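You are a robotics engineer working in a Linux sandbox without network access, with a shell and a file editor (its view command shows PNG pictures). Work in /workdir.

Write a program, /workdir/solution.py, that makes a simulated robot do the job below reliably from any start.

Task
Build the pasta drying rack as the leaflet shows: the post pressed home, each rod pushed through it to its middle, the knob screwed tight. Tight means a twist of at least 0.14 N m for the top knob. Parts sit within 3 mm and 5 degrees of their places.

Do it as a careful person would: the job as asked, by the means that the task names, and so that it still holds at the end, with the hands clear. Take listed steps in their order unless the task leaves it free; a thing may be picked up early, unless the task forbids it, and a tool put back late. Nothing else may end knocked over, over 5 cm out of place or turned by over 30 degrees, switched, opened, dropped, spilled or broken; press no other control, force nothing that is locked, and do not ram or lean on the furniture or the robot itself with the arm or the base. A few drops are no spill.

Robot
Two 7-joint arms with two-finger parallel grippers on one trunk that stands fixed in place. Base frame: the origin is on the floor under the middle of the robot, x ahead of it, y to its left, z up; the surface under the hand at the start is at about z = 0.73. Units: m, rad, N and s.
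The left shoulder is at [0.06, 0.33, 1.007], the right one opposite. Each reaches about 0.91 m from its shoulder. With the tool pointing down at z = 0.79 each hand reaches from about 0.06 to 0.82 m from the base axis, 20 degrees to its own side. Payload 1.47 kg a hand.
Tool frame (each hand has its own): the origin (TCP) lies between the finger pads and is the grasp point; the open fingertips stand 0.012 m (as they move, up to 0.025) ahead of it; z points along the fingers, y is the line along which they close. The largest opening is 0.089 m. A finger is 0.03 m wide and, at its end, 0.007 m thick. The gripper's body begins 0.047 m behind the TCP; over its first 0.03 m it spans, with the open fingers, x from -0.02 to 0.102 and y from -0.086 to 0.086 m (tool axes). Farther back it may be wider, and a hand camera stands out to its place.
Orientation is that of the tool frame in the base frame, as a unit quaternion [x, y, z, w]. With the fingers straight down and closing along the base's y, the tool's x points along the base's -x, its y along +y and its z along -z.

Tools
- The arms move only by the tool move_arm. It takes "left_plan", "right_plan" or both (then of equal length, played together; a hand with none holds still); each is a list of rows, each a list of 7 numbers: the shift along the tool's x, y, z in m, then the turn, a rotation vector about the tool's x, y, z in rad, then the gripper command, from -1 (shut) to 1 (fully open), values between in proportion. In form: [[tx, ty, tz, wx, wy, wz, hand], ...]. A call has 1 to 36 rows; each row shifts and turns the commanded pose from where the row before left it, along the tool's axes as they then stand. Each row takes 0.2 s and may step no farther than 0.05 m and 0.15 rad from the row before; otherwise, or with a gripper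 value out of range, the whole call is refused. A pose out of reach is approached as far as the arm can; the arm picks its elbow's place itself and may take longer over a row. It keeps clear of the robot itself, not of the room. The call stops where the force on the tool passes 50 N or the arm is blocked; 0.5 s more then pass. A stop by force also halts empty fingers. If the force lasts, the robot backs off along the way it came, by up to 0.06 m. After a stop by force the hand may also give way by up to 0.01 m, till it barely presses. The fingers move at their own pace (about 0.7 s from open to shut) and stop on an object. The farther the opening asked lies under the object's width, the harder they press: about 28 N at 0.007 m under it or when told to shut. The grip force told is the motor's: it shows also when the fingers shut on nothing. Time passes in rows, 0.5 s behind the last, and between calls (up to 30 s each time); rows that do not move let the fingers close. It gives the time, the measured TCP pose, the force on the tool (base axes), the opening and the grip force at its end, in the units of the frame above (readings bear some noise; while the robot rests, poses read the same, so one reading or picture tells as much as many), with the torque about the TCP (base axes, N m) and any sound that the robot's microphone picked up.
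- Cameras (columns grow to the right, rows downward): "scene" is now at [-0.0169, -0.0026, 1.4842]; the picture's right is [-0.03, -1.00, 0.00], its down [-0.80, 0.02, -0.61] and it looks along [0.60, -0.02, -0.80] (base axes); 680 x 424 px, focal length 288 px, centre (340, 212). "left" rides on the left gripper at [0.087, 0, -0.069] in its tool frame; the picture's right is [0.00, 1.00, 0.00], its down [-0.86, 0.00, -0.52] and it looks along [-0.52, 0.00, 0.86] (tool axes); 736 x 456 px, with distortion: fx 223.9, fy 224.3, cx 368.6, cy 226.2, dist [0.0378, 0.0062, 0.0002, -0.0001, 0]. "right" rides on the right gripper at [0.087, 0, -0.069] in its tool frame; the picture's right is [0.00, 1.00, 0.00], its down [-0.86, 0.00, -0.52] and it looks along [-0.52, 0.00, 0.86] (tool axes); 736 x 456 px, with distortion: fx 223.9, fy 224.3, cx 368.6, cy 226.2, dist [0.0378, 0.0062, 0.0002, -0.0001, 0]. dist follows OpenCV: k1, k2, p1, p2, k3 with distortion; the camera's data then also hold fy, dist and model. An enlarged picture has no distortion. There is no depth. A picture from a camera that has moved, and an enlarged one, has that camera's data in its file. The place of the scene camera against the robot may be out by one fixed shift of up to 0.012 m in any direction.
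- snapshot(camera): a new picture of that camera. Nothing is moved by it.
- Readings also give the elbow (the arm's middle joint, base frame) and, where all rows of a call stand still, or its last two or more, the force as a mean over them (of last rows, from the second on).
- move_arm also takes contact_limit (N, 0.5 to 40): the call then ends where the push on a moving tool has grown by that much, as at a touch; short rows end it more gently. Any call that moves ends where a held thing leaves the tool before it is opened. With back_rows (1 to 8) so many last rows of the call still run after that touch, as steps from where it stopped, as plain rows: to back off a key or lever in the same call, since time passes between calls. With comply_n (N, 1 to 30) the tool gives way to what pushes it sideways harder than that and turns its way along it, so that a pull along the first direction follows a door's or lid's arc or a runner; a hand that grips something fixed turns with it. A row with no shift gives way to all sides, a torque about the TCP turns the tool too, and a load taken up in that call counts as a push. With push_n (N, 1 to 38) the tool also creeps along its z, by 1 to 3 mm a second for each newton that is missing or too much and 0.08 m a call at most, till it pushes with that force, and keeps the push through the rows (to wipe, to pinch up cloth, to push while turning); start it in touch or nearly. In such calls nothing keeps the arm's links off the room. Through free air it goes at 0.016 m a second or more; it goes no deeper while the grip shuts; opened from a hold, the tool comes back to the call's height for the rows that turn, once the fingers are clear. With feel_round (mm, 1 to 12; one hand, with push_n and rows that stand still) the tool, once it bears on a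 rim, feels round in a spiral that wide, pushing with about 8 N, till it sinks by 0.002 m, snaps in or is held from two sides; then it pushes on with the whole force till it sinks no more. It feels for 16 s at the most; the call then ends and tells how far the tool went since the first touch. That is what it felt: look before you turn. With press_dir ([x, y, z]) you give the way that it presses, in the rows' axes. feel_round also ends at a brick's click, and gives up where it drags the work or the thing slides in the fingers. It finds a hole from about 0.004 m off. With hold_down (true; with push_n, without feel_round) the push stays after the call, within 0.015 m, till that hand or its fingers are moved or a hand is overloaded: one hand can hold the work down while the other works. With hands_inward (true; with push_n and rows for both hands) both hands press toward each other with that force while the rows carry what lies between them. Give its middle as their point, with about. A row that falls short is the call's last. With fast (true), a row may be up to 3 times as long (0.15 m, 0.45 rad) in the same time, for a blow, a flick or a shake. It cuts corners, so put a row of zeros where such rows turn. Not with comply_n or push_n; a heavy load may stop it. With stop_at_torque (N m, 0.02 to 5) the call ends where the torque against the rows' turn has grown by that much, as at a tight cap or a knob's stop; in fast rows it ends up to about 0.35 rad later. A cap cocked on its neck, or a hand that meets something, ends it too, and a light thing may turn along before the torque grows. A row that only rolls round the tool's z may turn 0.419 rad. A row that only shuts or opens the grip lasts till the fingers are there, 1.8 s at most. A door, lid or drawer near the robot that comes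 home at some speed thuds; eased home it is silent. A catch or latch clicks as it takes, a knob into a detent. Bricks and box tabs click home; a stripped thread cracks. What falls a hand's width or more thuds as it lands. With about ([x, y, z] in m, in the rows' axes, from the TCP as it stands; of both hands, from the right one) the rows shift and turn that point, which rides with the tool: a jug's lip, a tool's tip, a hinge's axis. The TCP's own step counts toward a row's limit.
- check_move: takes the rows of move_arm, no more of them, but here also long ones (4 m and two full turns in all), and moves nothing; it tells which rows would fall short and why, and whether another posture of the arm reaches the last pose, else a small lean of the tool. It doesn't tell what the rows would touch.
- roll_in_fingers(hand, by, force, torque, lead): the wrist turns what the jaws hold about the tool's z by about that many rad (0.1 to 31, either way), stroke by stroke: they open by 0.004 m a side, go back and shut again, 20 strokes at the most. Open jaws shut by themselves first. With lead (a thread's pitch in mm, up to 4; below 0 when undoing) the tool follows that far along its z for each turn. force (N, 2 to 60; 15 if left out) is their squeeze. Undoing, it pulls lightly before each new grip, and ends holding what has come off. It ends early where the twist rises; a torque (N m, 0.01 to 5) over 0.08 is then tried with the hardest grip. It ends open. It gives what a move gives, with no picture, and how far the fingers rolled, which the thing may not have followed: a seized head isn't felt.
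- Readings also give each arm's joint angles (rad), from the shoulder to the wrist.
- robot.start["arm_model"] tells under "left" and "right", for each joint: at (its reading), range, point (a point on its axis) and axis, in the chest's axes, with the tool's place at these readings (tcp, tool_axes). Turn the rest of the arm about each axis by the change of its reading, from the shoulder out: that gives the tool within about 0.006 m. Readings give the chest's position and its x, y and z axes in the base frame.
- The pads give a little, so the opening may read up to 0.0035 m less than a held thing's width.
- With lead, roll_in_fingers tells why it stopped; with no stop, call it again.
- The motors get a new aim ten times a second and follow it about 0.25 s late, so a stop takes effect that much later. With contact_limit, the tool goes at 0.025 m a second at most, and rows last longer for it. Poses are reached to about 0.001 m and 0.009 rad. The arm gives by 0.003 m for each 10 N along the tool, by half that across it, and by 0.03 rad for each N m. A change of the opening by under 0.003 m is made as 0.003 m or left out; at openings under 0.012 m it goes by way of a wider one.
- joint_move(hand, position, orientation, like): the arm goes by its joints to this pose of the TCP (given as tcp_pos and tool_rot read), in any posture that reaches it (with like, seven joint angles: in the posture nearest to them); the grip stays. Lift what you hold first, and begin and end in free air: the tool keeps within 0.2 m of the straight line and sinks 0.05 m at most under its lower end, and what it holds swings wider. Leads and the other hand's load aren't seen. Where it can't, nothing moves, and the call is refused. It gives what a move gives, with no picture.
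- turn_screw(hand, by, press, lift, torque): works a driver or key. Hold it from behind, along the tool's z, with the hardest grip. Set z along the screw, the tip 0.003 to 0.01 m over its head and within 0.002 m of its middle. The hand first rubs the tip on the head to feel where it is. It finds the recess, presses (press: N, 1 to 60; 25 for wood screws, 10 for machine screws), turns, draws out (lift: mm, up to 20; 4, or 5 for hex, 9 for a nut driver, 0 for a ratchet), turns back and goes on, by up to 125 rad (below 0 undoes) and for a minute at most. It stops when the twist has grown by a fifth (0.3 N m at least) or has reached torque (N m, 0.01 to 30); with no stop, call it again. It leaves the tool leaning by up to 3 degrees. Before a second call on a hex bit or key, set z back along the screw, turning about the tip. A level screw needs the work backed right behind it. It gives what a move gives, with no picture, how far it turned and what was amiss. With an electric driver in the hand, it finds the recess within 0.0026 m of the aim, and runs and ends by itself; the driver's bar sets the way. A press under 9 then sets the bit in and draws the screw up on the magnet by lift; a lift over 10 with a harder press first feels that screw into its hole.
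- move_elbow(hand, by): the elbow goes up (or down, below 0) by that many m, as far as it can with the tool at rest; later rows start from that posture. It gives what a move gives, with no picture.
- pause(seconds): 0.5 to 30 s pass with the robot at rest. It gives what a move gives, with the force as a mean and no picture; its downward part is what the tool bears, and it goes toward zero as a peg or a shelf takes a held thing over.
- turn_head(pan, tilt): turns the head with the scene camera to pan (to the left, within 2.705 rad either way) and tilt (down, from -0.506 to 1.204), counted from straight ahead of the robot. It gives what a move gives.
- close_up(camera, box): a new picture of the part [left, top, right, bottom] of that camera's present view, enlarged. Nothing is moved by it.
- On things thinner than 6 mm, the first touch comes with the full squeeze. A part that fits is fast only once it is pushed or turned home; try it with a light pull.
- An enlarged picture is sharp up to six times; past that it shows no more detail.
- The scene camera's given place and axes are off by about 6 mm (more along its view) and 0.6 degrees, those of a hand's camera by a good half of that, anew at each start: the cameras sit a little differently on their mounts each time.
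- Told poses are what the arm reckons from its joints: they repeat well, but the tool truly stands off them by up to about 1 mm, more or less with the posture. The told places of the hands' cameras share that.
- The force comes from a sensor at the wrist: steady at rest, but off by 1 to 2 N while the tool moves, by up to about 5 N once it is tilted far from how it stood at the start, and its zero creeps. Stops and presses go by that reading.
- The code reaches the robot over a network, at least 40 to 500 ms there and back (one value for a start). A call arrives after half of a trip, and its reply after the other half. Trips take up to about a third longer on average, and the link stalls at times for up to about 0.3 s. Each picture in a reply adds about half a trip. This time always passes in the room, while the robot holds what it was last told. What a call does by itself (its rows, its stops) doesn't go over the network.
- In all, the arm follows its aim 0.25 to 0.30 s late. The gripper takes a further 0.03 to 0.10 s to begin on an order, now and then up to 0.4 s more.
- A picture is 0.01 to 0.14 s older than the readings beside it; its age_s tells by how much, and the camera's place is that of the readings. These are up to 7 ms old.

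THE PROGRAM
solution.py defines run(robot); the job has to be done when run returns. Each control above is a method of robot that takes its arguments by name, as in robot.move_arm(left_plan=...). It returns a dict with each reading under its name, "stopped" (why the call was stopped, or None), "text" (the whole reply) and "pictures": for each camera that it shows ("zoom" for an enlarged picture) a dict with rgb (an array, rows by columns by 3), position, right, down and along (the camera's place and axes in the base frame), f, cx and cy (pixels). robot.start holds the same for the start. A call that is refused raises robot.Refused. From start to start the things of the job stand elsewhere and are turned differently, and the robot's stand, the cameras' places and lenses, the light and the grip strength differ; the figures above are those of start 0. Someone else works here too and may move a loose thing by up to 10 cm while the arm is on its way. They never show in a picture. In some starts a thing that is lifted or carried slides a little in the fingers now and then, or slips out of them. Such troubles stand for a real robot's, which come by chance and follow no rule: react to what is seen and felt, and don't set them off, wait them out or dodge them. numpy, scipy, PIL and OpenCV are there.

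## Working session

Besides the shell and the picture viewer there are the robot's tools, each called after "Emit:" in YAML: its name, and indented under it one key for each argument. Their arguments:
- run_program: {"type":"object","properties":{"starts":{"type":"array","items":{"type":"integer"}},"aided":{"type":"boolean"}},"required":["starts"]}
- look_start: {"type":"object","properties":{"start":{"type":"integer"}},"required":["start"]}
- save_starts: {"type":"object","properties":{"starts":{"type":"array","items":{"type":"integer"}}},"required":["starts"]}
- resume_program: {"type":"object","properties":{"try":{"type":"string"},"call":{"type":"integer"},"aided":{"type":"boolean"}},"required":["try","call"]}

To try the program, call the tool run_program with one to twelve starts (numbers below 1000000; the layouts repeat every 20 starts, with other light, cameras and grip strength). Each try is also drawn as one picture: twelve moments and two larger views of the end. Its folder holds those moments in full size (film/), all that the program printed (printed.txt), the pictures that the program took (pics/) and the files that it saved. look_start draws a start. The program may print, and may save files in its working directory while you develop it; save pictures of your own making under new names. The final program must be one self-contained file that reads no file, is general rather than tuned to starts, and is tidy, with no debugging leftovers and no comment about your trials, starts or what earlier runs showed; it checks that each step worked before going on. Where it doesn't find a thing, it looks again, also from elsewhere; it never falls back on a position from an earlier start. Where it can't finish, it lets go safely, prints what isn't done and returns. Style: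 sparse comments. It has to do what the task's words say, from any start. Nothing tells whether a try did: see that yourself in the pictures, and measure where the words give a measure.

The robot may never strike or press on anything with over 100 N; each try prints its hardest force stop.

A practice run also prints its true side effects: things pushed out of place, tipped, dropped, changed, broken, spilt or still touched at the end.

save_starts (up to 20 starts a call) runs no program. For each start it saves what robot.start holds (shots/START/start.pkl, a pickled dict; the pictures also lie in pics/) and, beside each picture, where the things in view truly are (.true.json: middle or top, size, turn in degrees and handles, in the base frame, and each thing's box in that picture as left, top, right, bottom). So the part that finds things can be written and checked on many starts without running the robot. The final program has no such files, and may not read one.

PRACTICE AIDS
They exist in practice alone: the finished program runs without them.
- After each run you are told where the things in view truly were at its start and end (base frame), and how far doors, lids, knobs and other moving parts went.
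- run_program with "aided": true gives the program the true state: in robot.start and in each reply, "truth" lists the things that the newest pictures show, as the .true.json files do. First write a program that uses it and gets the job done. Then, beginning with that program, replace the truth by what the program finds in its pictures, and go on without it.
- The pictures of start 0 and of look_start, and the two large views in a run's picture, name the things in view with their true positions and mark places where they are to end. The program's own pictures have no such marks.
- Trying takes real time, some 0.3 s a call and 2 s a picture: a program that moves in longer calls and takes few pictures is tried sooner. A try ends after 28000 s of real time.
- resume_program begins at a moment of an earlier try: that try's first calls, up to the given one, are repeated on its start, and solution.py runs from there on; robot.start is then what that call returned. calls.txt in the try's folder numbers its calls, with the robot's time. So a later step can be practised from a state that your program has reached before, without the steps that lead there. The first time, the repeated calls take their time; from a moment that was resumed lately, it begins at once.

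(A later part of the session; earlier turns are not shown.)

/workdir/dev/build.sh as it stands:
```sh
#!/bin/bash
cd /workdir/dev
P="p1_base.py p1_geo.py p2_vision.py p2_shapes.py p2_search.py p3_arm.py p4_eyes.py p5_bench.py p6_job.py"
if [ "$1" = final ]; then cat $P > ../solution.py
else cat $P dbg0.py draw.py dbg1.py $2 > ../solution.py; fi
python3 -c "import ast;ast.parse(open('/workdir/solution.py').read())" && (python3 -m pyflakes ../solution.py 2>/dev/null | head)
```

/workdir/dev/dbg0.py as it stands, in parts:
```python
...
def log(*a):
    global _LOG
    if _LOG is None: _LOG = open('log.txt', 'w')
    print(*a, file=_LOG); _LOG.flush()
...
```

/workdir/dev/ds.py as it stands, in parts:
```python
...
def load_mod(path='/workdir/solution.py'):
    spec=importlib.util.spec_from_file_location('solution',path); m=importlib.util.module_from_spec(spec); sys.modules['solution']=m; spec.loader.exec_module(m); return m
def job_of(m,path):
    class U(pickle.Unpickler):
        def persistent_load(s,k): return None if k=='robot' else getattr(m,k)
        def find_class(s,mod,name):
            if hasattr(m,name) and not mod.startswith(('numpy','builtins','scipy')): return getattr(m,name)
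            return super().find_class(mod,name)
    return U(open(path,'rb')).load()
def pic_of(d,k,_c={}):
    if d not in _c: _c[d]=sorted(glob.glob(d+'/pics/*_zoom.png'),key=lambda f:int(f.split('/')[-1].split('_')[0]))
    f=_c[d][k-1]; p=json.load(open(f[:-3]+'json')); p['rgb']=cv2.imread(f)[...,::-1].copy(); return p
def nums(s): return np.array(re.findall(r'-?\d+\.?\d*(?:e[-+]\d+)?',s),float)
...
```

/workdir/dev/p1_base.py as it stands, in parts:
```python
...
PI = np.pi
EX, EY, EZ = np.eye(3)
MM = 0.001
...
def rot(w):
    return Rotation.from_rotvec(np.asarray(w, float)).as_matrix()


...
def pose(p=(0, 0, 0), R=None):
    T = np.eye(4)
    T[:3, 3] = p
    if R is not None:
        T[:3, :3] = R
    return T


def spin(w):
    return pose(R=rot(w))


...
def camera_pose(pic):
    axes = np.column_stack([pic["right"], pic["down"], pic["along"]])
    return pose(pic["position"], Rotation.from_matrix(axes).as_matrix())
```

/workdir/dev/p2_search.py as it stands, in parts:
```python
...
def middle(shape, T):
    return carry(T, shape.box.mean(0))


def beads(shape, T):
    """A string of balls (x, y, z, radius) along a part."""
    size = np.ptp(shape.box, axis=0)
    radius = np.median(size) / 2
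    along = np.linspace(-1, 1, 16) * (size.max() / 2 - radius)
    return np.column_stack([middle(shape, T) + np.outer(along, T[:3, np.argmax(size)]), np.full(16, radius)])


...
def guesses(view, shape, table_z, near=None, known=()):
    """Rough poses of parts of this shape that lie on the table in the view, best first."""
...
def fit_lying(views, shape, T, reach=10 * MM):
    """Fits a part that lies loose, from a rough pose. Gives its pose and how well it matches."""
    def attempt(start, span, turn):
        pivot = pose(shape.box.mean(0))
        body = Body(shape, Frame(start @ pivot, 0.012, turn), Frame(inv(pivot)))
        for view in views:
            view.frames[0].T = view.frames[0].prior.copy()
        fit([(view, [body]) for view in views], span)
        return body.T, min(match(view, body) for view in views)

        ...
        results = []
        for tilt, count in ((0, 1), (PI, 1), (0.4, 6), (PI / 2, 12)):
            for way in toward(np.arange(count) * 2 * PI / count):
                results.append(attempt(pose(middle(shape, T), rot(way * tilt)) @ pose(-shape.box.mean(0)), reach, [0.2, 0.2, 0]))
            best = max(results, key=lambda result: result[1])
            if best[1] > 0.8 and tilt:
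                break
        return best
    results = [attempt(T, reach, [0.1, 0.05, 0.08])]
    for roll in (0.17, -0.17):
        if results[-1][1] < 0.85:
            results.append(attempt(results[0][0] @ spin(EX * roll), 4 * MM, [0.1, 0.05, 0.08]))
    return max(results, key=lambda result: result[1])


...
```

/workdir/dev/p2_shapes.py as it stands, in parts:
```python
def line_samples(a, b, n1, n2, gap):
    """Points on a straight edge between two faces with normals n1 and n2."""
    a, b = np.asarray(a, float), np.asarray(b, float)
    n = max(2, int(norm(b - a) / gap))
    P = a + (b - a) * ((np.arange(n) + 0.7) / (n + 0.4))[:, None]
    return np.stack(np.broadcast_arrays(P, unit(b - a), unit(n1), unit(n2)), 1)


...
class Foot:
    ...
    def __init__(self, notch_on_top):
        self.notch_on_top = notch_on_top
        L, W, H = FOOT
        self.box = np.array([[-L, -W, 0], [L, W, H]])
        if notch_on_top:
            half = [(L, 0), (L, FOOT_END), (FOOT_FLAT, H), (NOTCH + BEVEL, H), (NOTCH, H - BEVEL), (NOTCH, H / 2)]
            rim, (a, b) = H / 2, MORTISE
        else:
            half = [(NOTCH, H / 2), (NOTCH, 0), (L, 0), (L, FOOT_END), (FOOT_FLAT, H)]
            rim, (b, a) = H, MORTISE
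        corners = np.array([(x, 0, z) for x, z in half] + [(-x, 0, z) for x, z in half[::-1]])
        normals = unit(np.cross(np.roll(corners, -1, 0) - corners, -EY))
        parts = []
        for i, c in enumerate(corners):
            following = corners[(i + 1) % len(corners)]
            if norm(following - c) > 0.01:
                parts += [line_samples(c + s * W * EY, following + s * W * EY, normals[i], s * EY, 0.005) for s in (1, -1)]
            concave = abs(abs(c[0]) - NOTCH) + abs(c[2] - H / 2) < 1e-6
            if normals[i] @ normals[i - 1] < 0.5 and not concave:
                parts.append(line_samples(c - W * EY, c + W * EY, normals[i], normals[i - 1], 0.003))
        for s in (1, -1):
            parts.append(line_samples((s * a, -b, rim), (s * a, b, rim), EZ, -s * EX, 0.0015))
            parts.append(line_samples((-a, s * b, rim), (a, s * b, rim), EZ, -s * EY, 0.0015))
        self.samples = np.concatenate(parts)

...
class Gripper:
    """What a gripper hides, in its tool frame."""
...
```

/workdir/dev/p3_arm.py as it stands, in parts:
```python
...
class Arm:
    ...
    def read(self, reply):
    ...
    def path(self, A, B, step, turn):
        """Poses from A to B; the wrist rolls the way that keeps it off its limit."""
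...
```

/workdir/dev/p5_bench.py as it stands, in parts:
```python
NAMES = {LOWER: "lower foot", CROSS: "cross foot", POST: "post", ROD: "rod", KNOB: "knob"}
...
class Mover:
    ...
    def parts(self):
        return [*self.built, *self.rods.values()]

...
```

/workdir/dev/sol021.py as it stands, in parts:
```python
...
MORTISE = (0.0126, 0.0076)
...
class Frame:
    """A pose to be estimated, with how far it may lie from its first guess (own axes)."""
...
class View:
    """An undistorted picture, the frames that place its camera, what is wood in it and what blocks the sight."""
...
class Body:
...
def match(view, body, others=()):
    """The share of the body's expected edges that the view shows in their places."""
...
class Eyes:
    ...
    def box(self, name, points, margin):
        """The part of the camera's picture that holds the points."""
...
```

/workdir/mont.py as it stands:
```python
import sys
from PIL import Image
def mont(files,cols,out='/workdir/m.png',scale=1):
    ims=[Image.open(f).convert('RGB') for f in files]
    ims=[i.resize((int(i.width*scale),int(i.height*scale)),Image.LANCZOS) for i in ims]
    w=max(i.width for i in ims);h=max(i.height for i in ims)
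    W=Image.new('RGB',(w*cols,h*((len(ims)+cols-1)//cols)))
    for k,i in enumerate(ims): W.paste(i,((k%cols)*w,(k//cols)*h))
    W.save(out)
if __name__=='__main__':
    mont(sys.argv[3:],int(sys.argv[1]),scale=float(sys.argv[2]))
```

```bash
cd /workdir; cat dev/slips.py; for d in runs/02[0-3]*; do echo $d; cat $d/printed.txt | cut -c1-150 | head -12; done 2>/dev/null | head -120
```

```text
import re,sys,glob,numpy as np
for d in sorted(glob.glob('runs/%s_*'%sys.argv[1])):
    step='';n=0
    for l in open(d+'/log.txt'):
        m=re.match(r'#(\d+)',l)
        if m:n=int(m.group(1))
        if l.startswith('== step'): step=l.split(' after')[0][8:]
        m=re.search(r'(held moved|in hand) \[([^\]]*)\]',l)
        if m:
            v=np.array(m.group(2).split(),float)
            if np.abs(v[:3]).max()>3.5 or np.abs(v[3:]).max()>1.6: print(d[5:],step,n,m.group(1),v)
        if 'left the tool' in l or 'TROUBLE' in l: print(d[5:],step,n,l.strip()[:130] if 'TROUBLE' in l else 'LEFT TOOL '+re.search(r'p=\[[^\]]*\]',l).group(0)+re.search(r'in row \d+',l).group(0)+re.search(r' n=\d+',l).group(0))
runs/020_start6
the rack is built
runs/021_start0
fit the cross foot: the right hand fell short by 0.364 m (stopped in row 5 (right hand): the held thing left the tool; the commanded pose is now the m
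rod 9: the left hand fell short by 0.096 m (stopped in row 22 (left hand): the held thing left the tool; the commanded pose is now the measured one)
rod 9: the left hand fell short by 0.176 m (out of reach)
rod 9: the left hand fell short by 0.010 m (out of reach)
rod 9: the left hand fell short by 0.177 m (out of reach)
rod 9: the left hand fell short by 0.177 m (out of reach)
not done: rod 9, check the rods, check the post, screw the knob tight, look the rack over
runs/021_start1
rod 8: the rack is not where it was
screw the knob tight: the right hand fell short by 0.143 m (out of reach)
screw the knob tight: the right hand fell short by 0.145 m (out of reach)
screw the knob tight: the right hand fell short by 0.145 m (out of reach)
screw the knob tight: the right hand fell short by 0.145 m (out of reach)
screw the knob tight: the right hand fell short by 0.145 m (out of reach)
not done: screw the knob tight, look the rack over
runs/021_start11
look the rack over: the left hand fell short by 0.380 m (out of reach)
look the rack over: the left hand fell short by 0.351 m (out of reach)
the rack is built
runs/021_start14
the rack is built
runs/021_start15
check the rods: the right hand fell short by 0.010 m (out of reach)
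check the rods: the right hand fell short by 0.012 m (stopped in row 3 (right hand): the force on the tool passed its limit at 52 N (the readings are 
check the rods: the right hand fell short by 0.015 m (stopped in row 3 (right hand): the force on the tool passed its limit at 52 N (the readings are 
check the rods: the right hand fell short by 0.010 m (out of reach)
check the rods: the right hand fell short by 0.016 m (stopped in row 3 (right hand): the force on the tool passed its limit at 54 N (the readings are 
not done: check the rods, check the post, screw the knob tight, look the rack over
runs/021_start19
rod 6: the left hand fell short by 0.006 m (out of reach)
rod 6: the left hand fell short by 0.182 m (stopped in row 21 (left hand): the force on the tool passed its limit at 50 N (the readings are from after
rod 6: the left hand fell short by 0.182 m (stopped in row 5 (left hand): the force on the tool passed its limit at 50 N (the readings are from after 
rod 6: the left hand fell short by 0.182 m (stopped in row 6 (left hand): the force on the tool passed its limit at 61 N (the readings are from after 
rod 6: the left hand fell short by 0.182 m (stopped in row 6 (left hand): the force on the tool passed its limit at 62 N (the readings are from after 
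not done: rod 6, rod 7, rod 8, rod 9, check the rods, check the post, screw the knob tight, look the rack over
runs/021_start2
rod 1: the left hand fell short by 0.046 m (stopped in row 7 (left hand): the held thing left the tool; the commanded pose is now the measured one)
rod 1: the left hand fell short by 0.413 m (out of reach)
rod 2: the rod would not go to its middle
rod 2: the rod would not go to its middle
rod 3: the rod has slipped
rod 7: the rod would not go to its middle
the rack is built
runs/021_start3
rod 5: the rod has slipped
rod 9: the left hand fell short by 0.286 m (stopped in row 6 (left hand): the held thing left the tool; the commanded pose is now the measured one)
rod 9: no rod could be picked up
rod 9: no rod could be picked up
rod 9: no rod could be picked up
rod 9: no rod could be picked up
not done: rod 9, check the rods, check the post, screw the knob tight, look the rack over
runs/021_start4
look the rack over: the right hand fell short by 0.015 m (stopped in row 3 (right hand): the force on the tool passed its limit at 56 N (the readings 
look the rack over: the right hand fell short by 0.014 m (stopped in row 3 (right hand): the force on the tool passed its limit at 54 N (the readings 
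look the rack over: the right hand fell short by 0.013 m (stopped in row 3 (right hand): the force on the tool passed its limit at 52 N (the readings 
look the rack over: the right hand fell short by 0.018 m (stopped in row 4 (right hand): the force on the tool passed its limit at 52 N (the readings 
look the rack over: the post's top was missed
not done: look the rack over
runs/021_start5
fit the cross foot: the right hand fell short by 0.326 m (stopped in row 7 (right hand): the held thing left the tool; the commanded pose is now the m
screw the knob tight: the right hand fell short by 0.058 m (stopped in row 13 (right hand): the arm was blocked (hand on something outside); the comma
screw the knob tight: no knob could be picked up
screw the knob tight: no knob could be picked up
screw the knob tight: no knob could be picked up
screw the knob tight: no knob could be picked up
not done: screw the knob tight, look the rack over
runs/021_start8
stand the post in the feet: the right hand fell short by 0.011 m (out of reach)
stand the post in the feet: the right hand fell short by 0.013 m (out of reach)
stand the post in the feet: the right hand fell short by 0.012 m (out of reach)
stand the post in the feet: the right hand fell short by 0.013 m (out of reach)
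stand the post in the feet: the right hand fell short by 0.011 m (out of reach)
not done: stand the post in the feet, press the post home, rod 1, rod 2, rod 3, rod 4, rod 5, rod 6, rod 7, rod 8, rod 9, check the rods, check the po
runs/021_start9
rod 8: the rack is not where it was
look the rack over: the left hand fell short by 0.392 m (out of reach)
look the rack over: the rack can't be made out
look the rack over: the rack can't be made out
look the rack over: the rack can't be made out
look the rack over: the rack can't be made out
not done: look the rack over
runs/022_start0
0.31 {'stopped': None, 'text': 'every row is in reach', 'every row is in reach': ''}
0.32 {'stopped': None, 'text': 'every row is in reach', 'every row is in reach': ''}
0.33 {'stopped': None, 'text': 'every row is in reach', 'every row is in reach': ''}
0.65 {'stopped': None, 'text': 'right hand would fall short: row 15, 16, 17, 18, 19, 20, 21, 22, 23 (row 15: the arm is stretched; short by 0.003 m an
0.7 {'stopped': None, 'text': 'right hand would fall short: row 4, 5 (row 4: the arm is stretched; short by 0.094 m and 0.471 rad; no clear posture re
0.71 {'stopped': None, 'text': 'right hand would fall short: row 2 (row 2: the arm is stretched; short by 0.222 m and 1.1 rad; no clear posture reache
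0.66 {'stopped': None, 'text': 'right hand would fall short: row 19, 20, 21, 22, 23 (row 19: the arm would meet the other arm; short by 0.012 m and 0.
0.7 {'stopped': None, 'text': 'right hand would fall short: row 4, 5 (row 4: the arm would meet the other arm; short by 0.005 m and 0.052 rad; no clea
0.76 {'stopped': None, 'text': 'right hand would fall short: row 2 (row 2: the arm would meet the other arm; short by 0.066 m and 0.681 rad; no clear 
0.35 {'stopped': None, 'text': 'every row is in reach', 'every row is in reach': ''}
0.36 {'stopped': None, 'text': 'every row is in reach', 'every row is in reach': ''}
0.34 {'stopped': None, 'text': 'every row is in reach', 'every row is in reach': ''}
runs/023_start21
fit the cross foot: test drop cross foot 0.05
fit the cross foot: no cross foot could be picked up
fit the cross foot: the right hand fell short by 0.319 m (stopped in row 9 (right hand): the held thing left the tool; the commanded pose is now the m
fit the cross foot: the cross foot has slipped
fit the cross foot: the cross foot has slipped
not done: fit the cross foot, stand the post in the feet, press the post home, rod 1, rod 2, rod 3, check the rods, check the post, screw the knob tig
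runs/023_start25
stand the post in the feet: test drop post 0.04
rod 1: test drop rod 0.07
screw the knob tight: test drop knob 0.07
the rack is built
runs/023_start28
lay the lower foot: the right hand fell short by 0.068 m (stopped in row 14 (right hand): the held thing left the tool; the commanded pose is now the 
stand the post in the feet: test drop post 0.06
rod 1: test drop rod 0.08
screw the knob tight: test drop knob 0.03
the rack is built
runs/023_start35
stand the post in the feet: test drop post 0.08
rod 1: test drop rod 0.05
screw the knob tight: test drop knob 0.07
the rack is built
```

```bash
cd /workdir; ls runs/023_start21/*.jpg | head -40; python3 mont.py 3 0.6 runs/023_start21/d009_rec.jpg runs/023_start21/d010_rec.jpg runs/023_start21/d005_take_0.jpg $(ls runs/023_start39/d0*_rec.jpg | head -3); cat dev/draw.py dev/ds.py | head -90
```

```text
runs/023_start21/d001_rec.jpg
runs/023_start21/d002_rec.jpg
runs/023_start21/d003_take_0.jpg
runs/023_start21/d003_take_1.jpg
runs/023_start21/d004_inhand_0.jpg
runs/023_start21/d005_take_0.jpg
runs/023_start21/d005_take_1.jpg
runs/023_start21/d006_rack_0.jpg
runs/023_start21/d007_rec.jpg
runs/023_start21/d008_rec.jpg
runs/023_start21/d009_rec.jpg
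runs/023_start21/d010_rec.jpg
runs/023_start21/d011_rec.jpg
runs/023_start21/d012_rec.jpg
runs/023_start21/d013_rec.jpg
runs/023_start21/d014_rec.jpg
runs/023_start21/d015_rec.jpg
runs/023_start21/d016_rec.jpg
runs/023_start21/d017_rec.jpg
runs/023_start21/d018_rec.jpg
runs/023_start21/d019_rec.jpg
runs/023_start21/d020_rec.jpg
runs/023_start21/d021_rack_0.jpg
runs/023_start21/d022_rec.jpg
runs/023_start21/d023_rec.jpg
runs/023_start21/d024_rec.jpg
runs/023_start21/d025_rec.jpg
runs/023_start21/d026_rec.jpg
runs/023_start21/d027_rec.jpg
runs/023_start21/d028_rec.jpg
runs/023_start21/d029_rec.jpg
runs/023_start21/d030_rec.jpg
runs/023_start21/d031_rec.jpg
runs/023_start21/d032_rec.jpg
runs/023_start21/d033_rec.jpg
runs/023_start21/d034_rec.jpg
runs/023_start21/d035_rec.jpg
runs/023_start21/d036_rec.jpg
runs/023_start21/d037_take_0.jpg
runs/023_start21/d037_take_1.jpg
def draw(view, bodies, name=None, marks=True):
    im = np.clip(view.rgb, 0, 255).astype(np.uint8).copy()
    for body in bodies:
        e = find_edges(view, body, bodies + view.clutter, 0.7 * MM, False)
        if not e: continue
        r, X, uv, d = residuals(view, body, e)
        ok = (np.abs(r) < np.hypot(1.0, 0.5 * MM * e['scale'])) & (e['weight'] > 0.3)
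        for p, o in zip(uv, ok):
            cv2.circle(im, (int(round(p[0] * 8)), int(round(p[1] * 8))), 8, (0, 255, 0) if o else (255, 0, 0), -1, cv2.LINE_AA, 3)
    if name: cv2.imwrite(name, im[..., ::-1], [cv2.IMWRITE_JPEG_QUALITY, 88])
    return im
def sheet(ims, cols=2, scale=1, out='/workdir/m.png'):
    w = max(i.shape[1] for i in ims); h = max(i.shape[0] for i in ims)
    W = np.zeros((h * ((len(ims) + cols - 1) // cols), w * cols, 3), np.uint8)
    for k, i in enumerate(ims): W[(k // cols) * h:, (k % cols) * w:][:i.shape[0], :i.shape[1]] = i
    cv2.imwrite(out, cv2.resize(W, None, fx=scale, fy=scale, interpolation=cv2.INTER_AREA)[..., ::-1])
def six(T): return np.round(np.r_[T[:3, 3] * 1000, rotvec(T[:3, :3]) / DEG], 2)
import re,sys,glob,json,pickle,numpy as np,cv2,importlib.util,copy
def load_mod(path='/workdir/solution.py'):
    spec=importlib.util.spec_from_file_location('solution',path); m=importlib.util.module_from_spec(spec); sys.modules['solution']=m; spec.loader.exec_module(m); return m
def job_of(m,path):
    class U(pickle.Unpickler):
        def persistent_load(s,k): return None if k=='robot' else getattr(m,k)
        def find_class(s,mod,name):
            if hasattr(m,name) and not mod.startswith(('numpy','builtins','scipy')): return getattr(m,name)
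            return super().find_class(mod,name)
    return U(open(path,'rb')).load()
def pic_of(d,k,_c={}):
    if d not in _c: _c[d]=sorted(glob.glob(d+'/pics/*_zoom.png'),key=lambda f:int(f.split('/')[-1].split('_')[0]))
    f=_c[d][k-1]; p=json.load(open(f[:-3]+'json')); p['rgb']=cv2.imread(f)[...,::-1].copy(); return p
def nums(s): return np.array(re.findall(r'-?\d+\.?\d*(?:e[-+]\d+)?',s),float)
def offsets(m,runs):
    "yields (tag, job, k, [(name,pic)], true offset, logged offset)"
    for d in runs:
        pics=[];step=0
        cks=sorted(glob.glob(d+'/ck*.pkl'))
        for l in open(d+'/log.txt'):
            x=re.match(r'#(\d+) pic(\d+) (\w+)',l)
            if x: pics.append((x.group(3),int(x.group(2)))); call=x.group(1)
            if l.startswith('== step'): step=int(l.split()[2])
            x=re.match(r'  rod offset (\d) \[(.*?)\] at \[(.*?)\] rack \[(.*?)\] true \[(.*?)\]',l)
            if x and step+1<len(cks):
                k=int(x.group(1)); job=job_of(m,cks[step+1]); r=nums(x.group(4))
                job.rack.T=m.pose(r[:3]/1000,m.rot(r[3:]*m.DEG))
                rod=job.rods[k]; axis=m.chain(rod.frames[:2])
                true=(nums(x.group(5))-axis[:3,3])@axis[:3,2]
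                yield d[-10:]+'#'+call,job,k,[(n,pic_of(d,i)) for n,i in pics[-2:]],true,nums(x.group(2))[2]/1000
def view_of(m,job,name,pic,left=None):
    e=job.eyes
    stance=m.Frame(m.camera_pose(pic)@m.inv(e.nominal[name]),0.5*m.MM,0.001)
    hands=[m.Body(m.Gripper(0.036),m.Frame(m.pose(job.post_top()-0.012*m.EZ,m.down(m.ENTRY-m.PI))))]
    if left is not None: hands.append(m.Body(m.Gripper(0.028),m.Frame(m.camera_pose(left)@m.inv(e.nominal['left']))))
    return m.View(pic,[stance,e.mount[name]],e.table[name],[*hands,*job.rods.values()])
```

View /workdir/m.png

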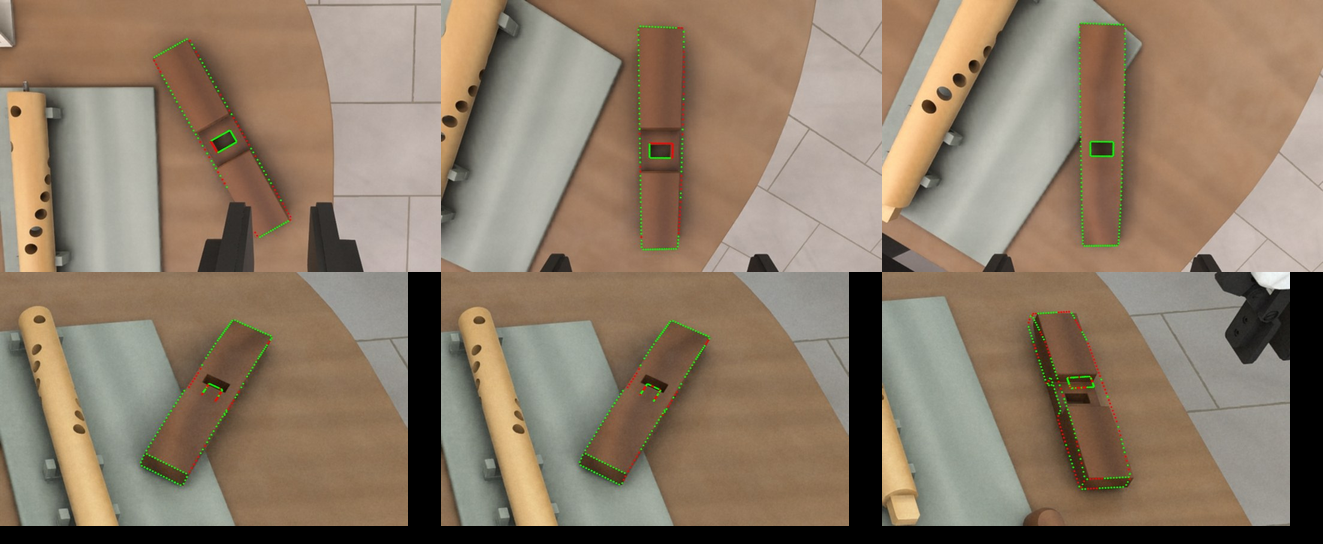

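```bash
cd /workdir; cp -r dev dev_old4; grep -h "mate end" runs/023_*/log.txt runs/021_*/log.txt | cut -c1-80 | head -40; python3 - <<'E'
import pickle
s=pickle.load(open('/workdir/shots/0/start.pkl','rb'))
print(s['arm_model']['right']['range'])
E
```

```text
  mate end [ 1.08  0.74  2.14  0.22 -0.01 -0.24]
  mate end [-5.26  1.17 -0.05  0.32  0.65  0.04]
  mate end [ 0.74  1.72  0.58  0.15  0.15 -0.32]
  mate end [ 1.33  1.78  2.4   0.49  1.05 -0.08]
  mate end [ 1.64  1.56  1.55 -0.01  0.18 -0.32]
  mate end [-4.47 -0.96  0.93  0.17  0.64 -0.03]
  mate end [ 1.22  1.06  2.98 -0.16 -0.17 -0.05]
  mate end [-4.46 -0.12  1.56 -0.07  1.67 -0.1 ]
  mate end [ 1.04 -0.13 -3.22 -0.14 -0.43 -2.62]
  mate end [ 8.87 -0.1   9.96  1.02  1.87 -0.47]
  mate end [ 1.31  0.64  1.65 -0.43  0.04 -0.01]
  mate end [ 0.99  1.31  0.36 -0.13  0.68 -0.17]
  mate end [ 1.34 -0.18  2.66 -0.06  0.12 -0.09]
  mate end [ 1.7   2.8  -0.41 -0.13  0.51  0.22]
  mate end [ 1.48  0.4   2.58  0.02 -0.    0.22]
  mate end [-0.39  2.45  1.63 -0.16  0.82  0.11]
  mate end [ 1.77  0.66  2.59 -0.04 -0.07 -0.34]
  mate end [-0.4   0.1   0.12 -0.18  0.7  -0.15]
  mate end [ 1.03  0.53  2.06  0.55  0.14 -0.  ]
  mate end [-2.82  1.36  1.22  0.2   1.15  0.23]
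  mate end [1.66 0.7  2.16 0.07 0.17 0.07]
  mate end [1.87 2.61 0.83 0.18 0.88 0.46]
  mate end [ 0.99  1.23  1.62  0.    0.34 -0.14]
  mate end [-3.33  0.8   0.17 -0.33  0.81 -0.1 ]
  mate end [ 1.21  0.62  2.57  0.09 -0.1  -0.22]
  mate end [ 1.24  0.93  0.36 -0.33  0.82 -0.32]
  mate end [ 0.12  0.99  0.86  0.14  0.11 -0.14]
  mate end [ 2.59 -0.43  1.2   0.02  0.61 -0.28]
  mate end [ 1.26  0.98  1.96  0.05  0.15 -0.02]
  mate end [ 0.74 -0.17  1.13 -0.17  0.48 -0.23]
  mate end [ 0.93  1.77  1.41 -0.36  0.46  0.32]
  mate end [ 1.49  0.59  1.42  0.04 -0.04  0.32]
  mate end [ 2.12  0.72  0.68 -0.05  0.44 -0.18]
[[-3.05433, 3.05433], [-2.02458, 2.05949], [-3.05433, 3.05433], [-0.05236, 3.15905], [-3.05433, 3.05433], [-1.65806, 3.10669], [-3.05433, 3.05433]]
```

```bash
cd /workdir; python3 - <<'E'
import re
def sub(path, a, b, n=1):
    s=open(path).read()
    assert s.count(a)>=1, (path,a)
    assert n!=1 or s.count(a)==1, (path,a,s.count(a))
    open(path,'w').write(s.replace(a,b))
# shapes: the mortise as seen from underneath the cross foot
sub('dev/p2_shapes.py','''            rim, (a, b) = H / 2, MORTISE
''','''            rims, (a, b) = [(H / 2, EZ)], MORTISE
''')
sub('dev/p2_shapes.py','''            rim, (b, a) = H, MORTISE
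''','''            rims, (b, a) = [(H, EZ), (H / 2, -EZ)], MORTISE
''')
sub('dev/p2_shapes.py','''        for s in (1, -1):
            parts.append(line_samples((s * a, -b, rim), (s * a, b, rim), EZ, -s * EX, 0.0015))
            parts.append(line_samples((-a, s * b, rim), (a, s * b, rim), EZ, -s * EY, 0.0015))
''','''        for s, (rim, face) in product((1, -1), rims):
            parts.append(line_samples((s * a, -b, rim), (s * a, b, rim), face, -s * EX, 0.0015))
            parts.append(line_samples((-a, s * b, rim), (a, s * b, rim), face, -s * EY, 0.0015))
''')
sub('dev/p2_search.py','''    results = [attempt(T, reach, [0.1, 0.05, 0.08])]
    for roll in (0.17, -0.17):
        if results[-1][1] < 0.85:
            results.append(attempt(results[0][0] @ spin(EX * roll), 4 * MM, [0.1, 0.05, 0.08]))
    return max(results, key=lambda result: result[1])
''','''    results, slack = [], [0.1, 0.08, 0.08]
    for roll in (0, PI, PI / 2, -PI / 2):
        flat = attempt(turned(shape, T, EX * roll), reach, slack)
        results.append(flat)
        for tilt, span in ((0.17 * EX, 4 * MM), (-0.17 * EX, 4 * MM), (0.17 * EY, reach), (-0.17 * EY, reach)):
            if results[-1][1] > 0.88:
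                return results[-1]
            results.append(attempt(turned(shape, flat[0], tilt), span, slack))
    return max(results, key=lambda result: result[1])
''')
sub('dev/p2_search.py','''def beads(shape, T):''','''def turned(shape, T, w):
    """The part at T, turned about its middle by w (own axes)."""
    return T @ pose(shape.box.mean(0), rot(w)) @ pose(-shape.box.mean(0))


def beads(shape, T):''')
E
cat > dev/t8.py <<'E'
import sys,time; sys.path.insert(0,'/workdir/dev')
from ds import *
m=load_mod(); m.log=lambda *a:None
ims=[]
for d in sys.argv[1:]:
    pics=[];step=0;n=0;call=0
    for l in open(d+'/log.txt'):
        x=re.match(r'#(\d+) pic(\d+) (\w+)',l)
        if x: pics.append((x.group(3),int(x.group(2)))); call=int(x.group(1))
        if l.startswith('== step'): step=int(l.split()[2]); job=job_of(m,d+'/ck%02d.pkl'%step)
        if step>1: break
        x=re.match(r'  recognise (\w+) foot (\w+) \[(.*?)\] axis .* share (.*)',l)
        if x:
            n+=1
            if n>12: break
            shape=m.LOWER if x.group(1)=='lower' else m.CROSS
            name,k=pics[-1]; pic=pic_of(d,k); e=job.eyes
            stance=m.Frame(m.camera_pose(pic)@m.inv(e.nominal[name]),0.5*m.MM,0.001)
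            hands=[m.Body(m.Gripper(0.089),m.Frame(stance.T.copy()))] if name!='scene' else []
            v=m.View(pic,[stance,e.mount[name]],e.table[name],hands)
            g=m.guesses(v,shape,job.table,nums(x.group(3)),job.parts)
            if not g: print(d[-10:],call,'no guess'); continue
            T=min(g,key=lambda T:m.norm(m.middle(shape,T)-nums(x.group(3))))
            t=time.time(); out=[]
            for s in (shape,m.LOWER if shape is m.CROSS else m.CROSS):
                F,sh=m.fit_lying([v],s,T,0.015 if x.group(2)=='head' else 0.01); out.append('%s up%s z%.3f %.2f'%(m.NAMES[s][:5],F[2,:3].round(1),m.middle(s,F)[2],sh))
            print(d[-10:],call,name,'old',x.group(4),'|',' | '.join(out),'%.1fs'%(time.time()-t))
E
dev/build.sh dev; python3 dev/t8.py runs/023_start21 runs/023_start39 runs/023_start28 runs/023_start36
```

```text
23_start21 8 scene old 0.94 | lower up[0. 0. 1.] z0.746 0.94 | cross up[0. 0. 1.] z0.745 0.71 0.7s
23_start21 9 scene old 0.42 | lower up[0.1 0.1 1. ] z0.749 0.71 | cross up[0.  0.1 1. ] z0.751 0.96 0.7s
23_start21 12 scene old 0.94 | lower up[0. 0. 1.] z0.746 0.94 | cross up[0. 0. 1.] z0.745 0.70 0.8s
23_start21 13 scene old 0.41 | lower up[0.1 0.1 1. ] z0.749 0.69 | cross up[0.  0.1 1. ] z0.751 0.95 0.7s
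23_start21 17 left old 0.93 | lower up[ 0. -0.  1.] z0.743 0.93 | cross up[0.1 0.  1. ] z0.743 0.60 0.8s
23_start21 68 scene old 0.96 | cross up[0.  0.1 1. ] z0.753 0.96 | lower up[0.1 0.1 1. ] z0.751 0.71 0.8s
23_start21 73 right old 0.97 | cross up[0.  0.1 1. ] z0.751 0.92 | lower up[ 0.1 -0.  -1. ] z0.747 0.81 0.7s
23_start21 90 scene old 0.28 | cross up[ 0. -0. -1.] z0.744 0.93 | lower up[ 0. -0. -1.] z0.745 0.84 1.0s
23_start21 94 right old 0.30 | cross up[ 0. -0. -1.] z0.743 0.94 | lower up[ 0. -0. -1.] z0.743 0.85 0.8s
23_start21 99 right old 0.70 | cross up[ 0.  0. -1.] z0.745 0.85 | lower up[ 0.  0. -1.] z0.745 0.73 1.5s
23_start21 103 right old 0.63 | cross up[-0. -0. -1.] z0.745 0.90 | lower up[-0.  0. -1.] z0.745 0.86 0.8s
23_start21 110 right old 0.64 | cross up[ 0. -0. -1.] z0.745 0.87 | lower up[ 0. -0. -1.] z0.745 0.84 1.2s
23_start39 8 scene old 0.47 | lower up[ 0.   0.1 -1. ] z0.743 0.80 | cross up[ 0.  -0.1  1. ] z0.751 0.92 0.6s
23_start39 9 scene old 0.82 | lower up[ 0. -0.  1.] z0.741 0.91 | cross up[ 0. -0.  1.] z0.743 0.79 1.4s
23_start39 12 scene old 0.47 | lower up[ 0.   0.1 -1. ] z0.743 0.81 | cross up[ 0.  -0.1  1. ] z0.750 0.92 0.6s
23_start39 13 scene old 0.84 | lower up[-0.  0.  1.] z0.752 0.86 | cross up[-0. -0.  1.] z0.751 0.77 1.6s
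23_start39 18 right old 0.96 | lower up[ 0. -0.  1.] z0.743 0.96 | cross up[-0. -0.  1.] z0.743 0.76 0.7s
23_start39 74 scene old 0.92 | cross up[ 0. -0.  1.] z0.749 0.92 | lower up[ 0.1  0.  -1. ] z0.742 0.80 0.7s
23_start39 78 right old 0.97 | cross up[ 0.  -0.1  1. ] z0.751 0.88 | lower up[ 0.1 -0.1  1. ] z0.751 0.79 1.4s
23_start39 96 scene old 0.36 | cross up[-0. -0. -1.] z0.742 0.92 | lower up[-0. -0. -1.] z0.744 0.88 0.5s
23_start39 100 right old 0.72 | cross up[ 0. -0. -1.] z0.745 0.87 | lower up[-0. -0. -1.] z0.745 0.87 1.2s
23_start39 107 right old 0.68 | cross up[ 0.  0. -1.] z0.745 0.89 | lower up[ 0.  0. -1.] z0.745 0.85 0.7s
23_start39 114 right old 0.42 | cross up[ 0.  0. -1.] z0.745 0.92 | lower up[-0.  0. -1.] z0.744 0.91 0.8s
23_start39 115 right old 0.10 | cross up[-0. -1. -0.] z0.739 0.25 | lower up[ 0.  -1.  -0.2] z0.743 0.30 1.3s
23_start28 8 scene old 0.46 | lower up[ 0.1 -0.   1. ] z0.743 0.77 | cross up[ 0.1 -0.   1. ] z0.745 0.97 0.7s
23_start28 9 scene old 0.89 | lower up[0. 0. 1.] z0.746 0.89 | cross up[-0. -0.  1.] z0.744 0.62 0.7s
23_start28 12 scene old 0.46 | lower up[ 0. -0.  1.] z0.743 0.77 | cross up[ 0.1 -0.   1. ] z0.745 0.97 0.7s
23_start28 13 scene old 0.95 | lower up[-0. -0.  1.] z0.745 0.95 | cross up[-0. -0.  1.] z0.744 0.62 0.7s
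23_start28 17 right old 0.97 | lower up[-0. -0.  1.] z0.740 0.97 | cross up[ 0. -0.  1.] z0.741 0.66 0.6s
23_start28 33 scene old 0.98 | lower up[-0. -0.  1.] z0.742 0.98 | cross up[-0. -0.  1.] z0.743 0.75 0.8s
23_start28 34 scene old 0.46 | lower up[ 0.1 -0.   1. ] z0.743 0.76 | cross up[ 0.1 -0.   1. ] z0.745 0.97 0.7s
23_start28 37 scene old 0.98 | lower up[-0. -0.  1.] z0.742 0.98 | cross up[-0. -0.  1.] z0.742 0.75 0.8s
23_start28 38 scene old 0.46 | lower up[ 0. -0.  1.] z0.743 0.76 | cross up[ 0.1 -0.   1. ] z0.745 0.97 0.7s
23_start28 42 right old 0.96 | lower up[-0. -0.  1.] z0.740 0.96 | cross up[-0.  0. -1.] z0.729 0.63 0.6s
23_start28 98 scene old 0.97 | cross up[0. 0. 1.] z0.754 0.97 | lower up[0. 0. 1.] z0.752 0.76 0.7s
23_start28 102 right old 0.97 | cross up[ 0.1 -0.   1. ] z0.751 0.89 | lower up[ 0.1 -0.  -1. ] z0.741 0.72 0.6s
23_start36 8 scene old 0.44 | lower up[ 0. -0.  1.] z0.760 0.74 | cross up[ 0. -0.  1.] z0.763 0.96 0.7s
23_start36 9 scene old 0.95 | lower up[-0. -0.  1.] z0.758 0.93 | cross up[-0. -0.  1.] z0.756 0.68 0.8s
23_start36 12 scene old 0.90 | lower up[-0. -0.  1.] z0.758 0.90 | cross up[-0. -0.  1.] z0.757 0.66 0.7s
23_start36 13 scene old 0.43 | lower up[ 0. -0.  1.] z0.762 0.71 | cross up[ 0. -0.  1.] z0.763 0.96 0.7s
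23_start36 18 right old 0.97 | lower up[ 0. -0.  1.] z0.746 0.97 | cross up[-0.1 -0.   1. ] z0.751 0.65 0.6s
23_start36 73 scene old 0.96 | cross up[-0. -0.  1.] z0.758 0.96 | lower up[ 0. -0.  1.] z0.755 0.75 0.7s
23_start36 77 right old 0.96 | cross up[-0.  0.  1.] z0.753 0.89 | lower up[-0.  0. -1.] z0.742 0.62 0.6s
23_start36 93 scene old 0.96 | cross up[-0. -0.  1.] z0.758 0.96 | lower up[ 0. -0.  1.] z0.755 0.76 0.7s
23_start36 97 right old 0.97 | cross up[-0.  0.  1.] z0.752 0.97 | lower up[0.1 0.  1. ] z0.752 0.65 0.6s
```

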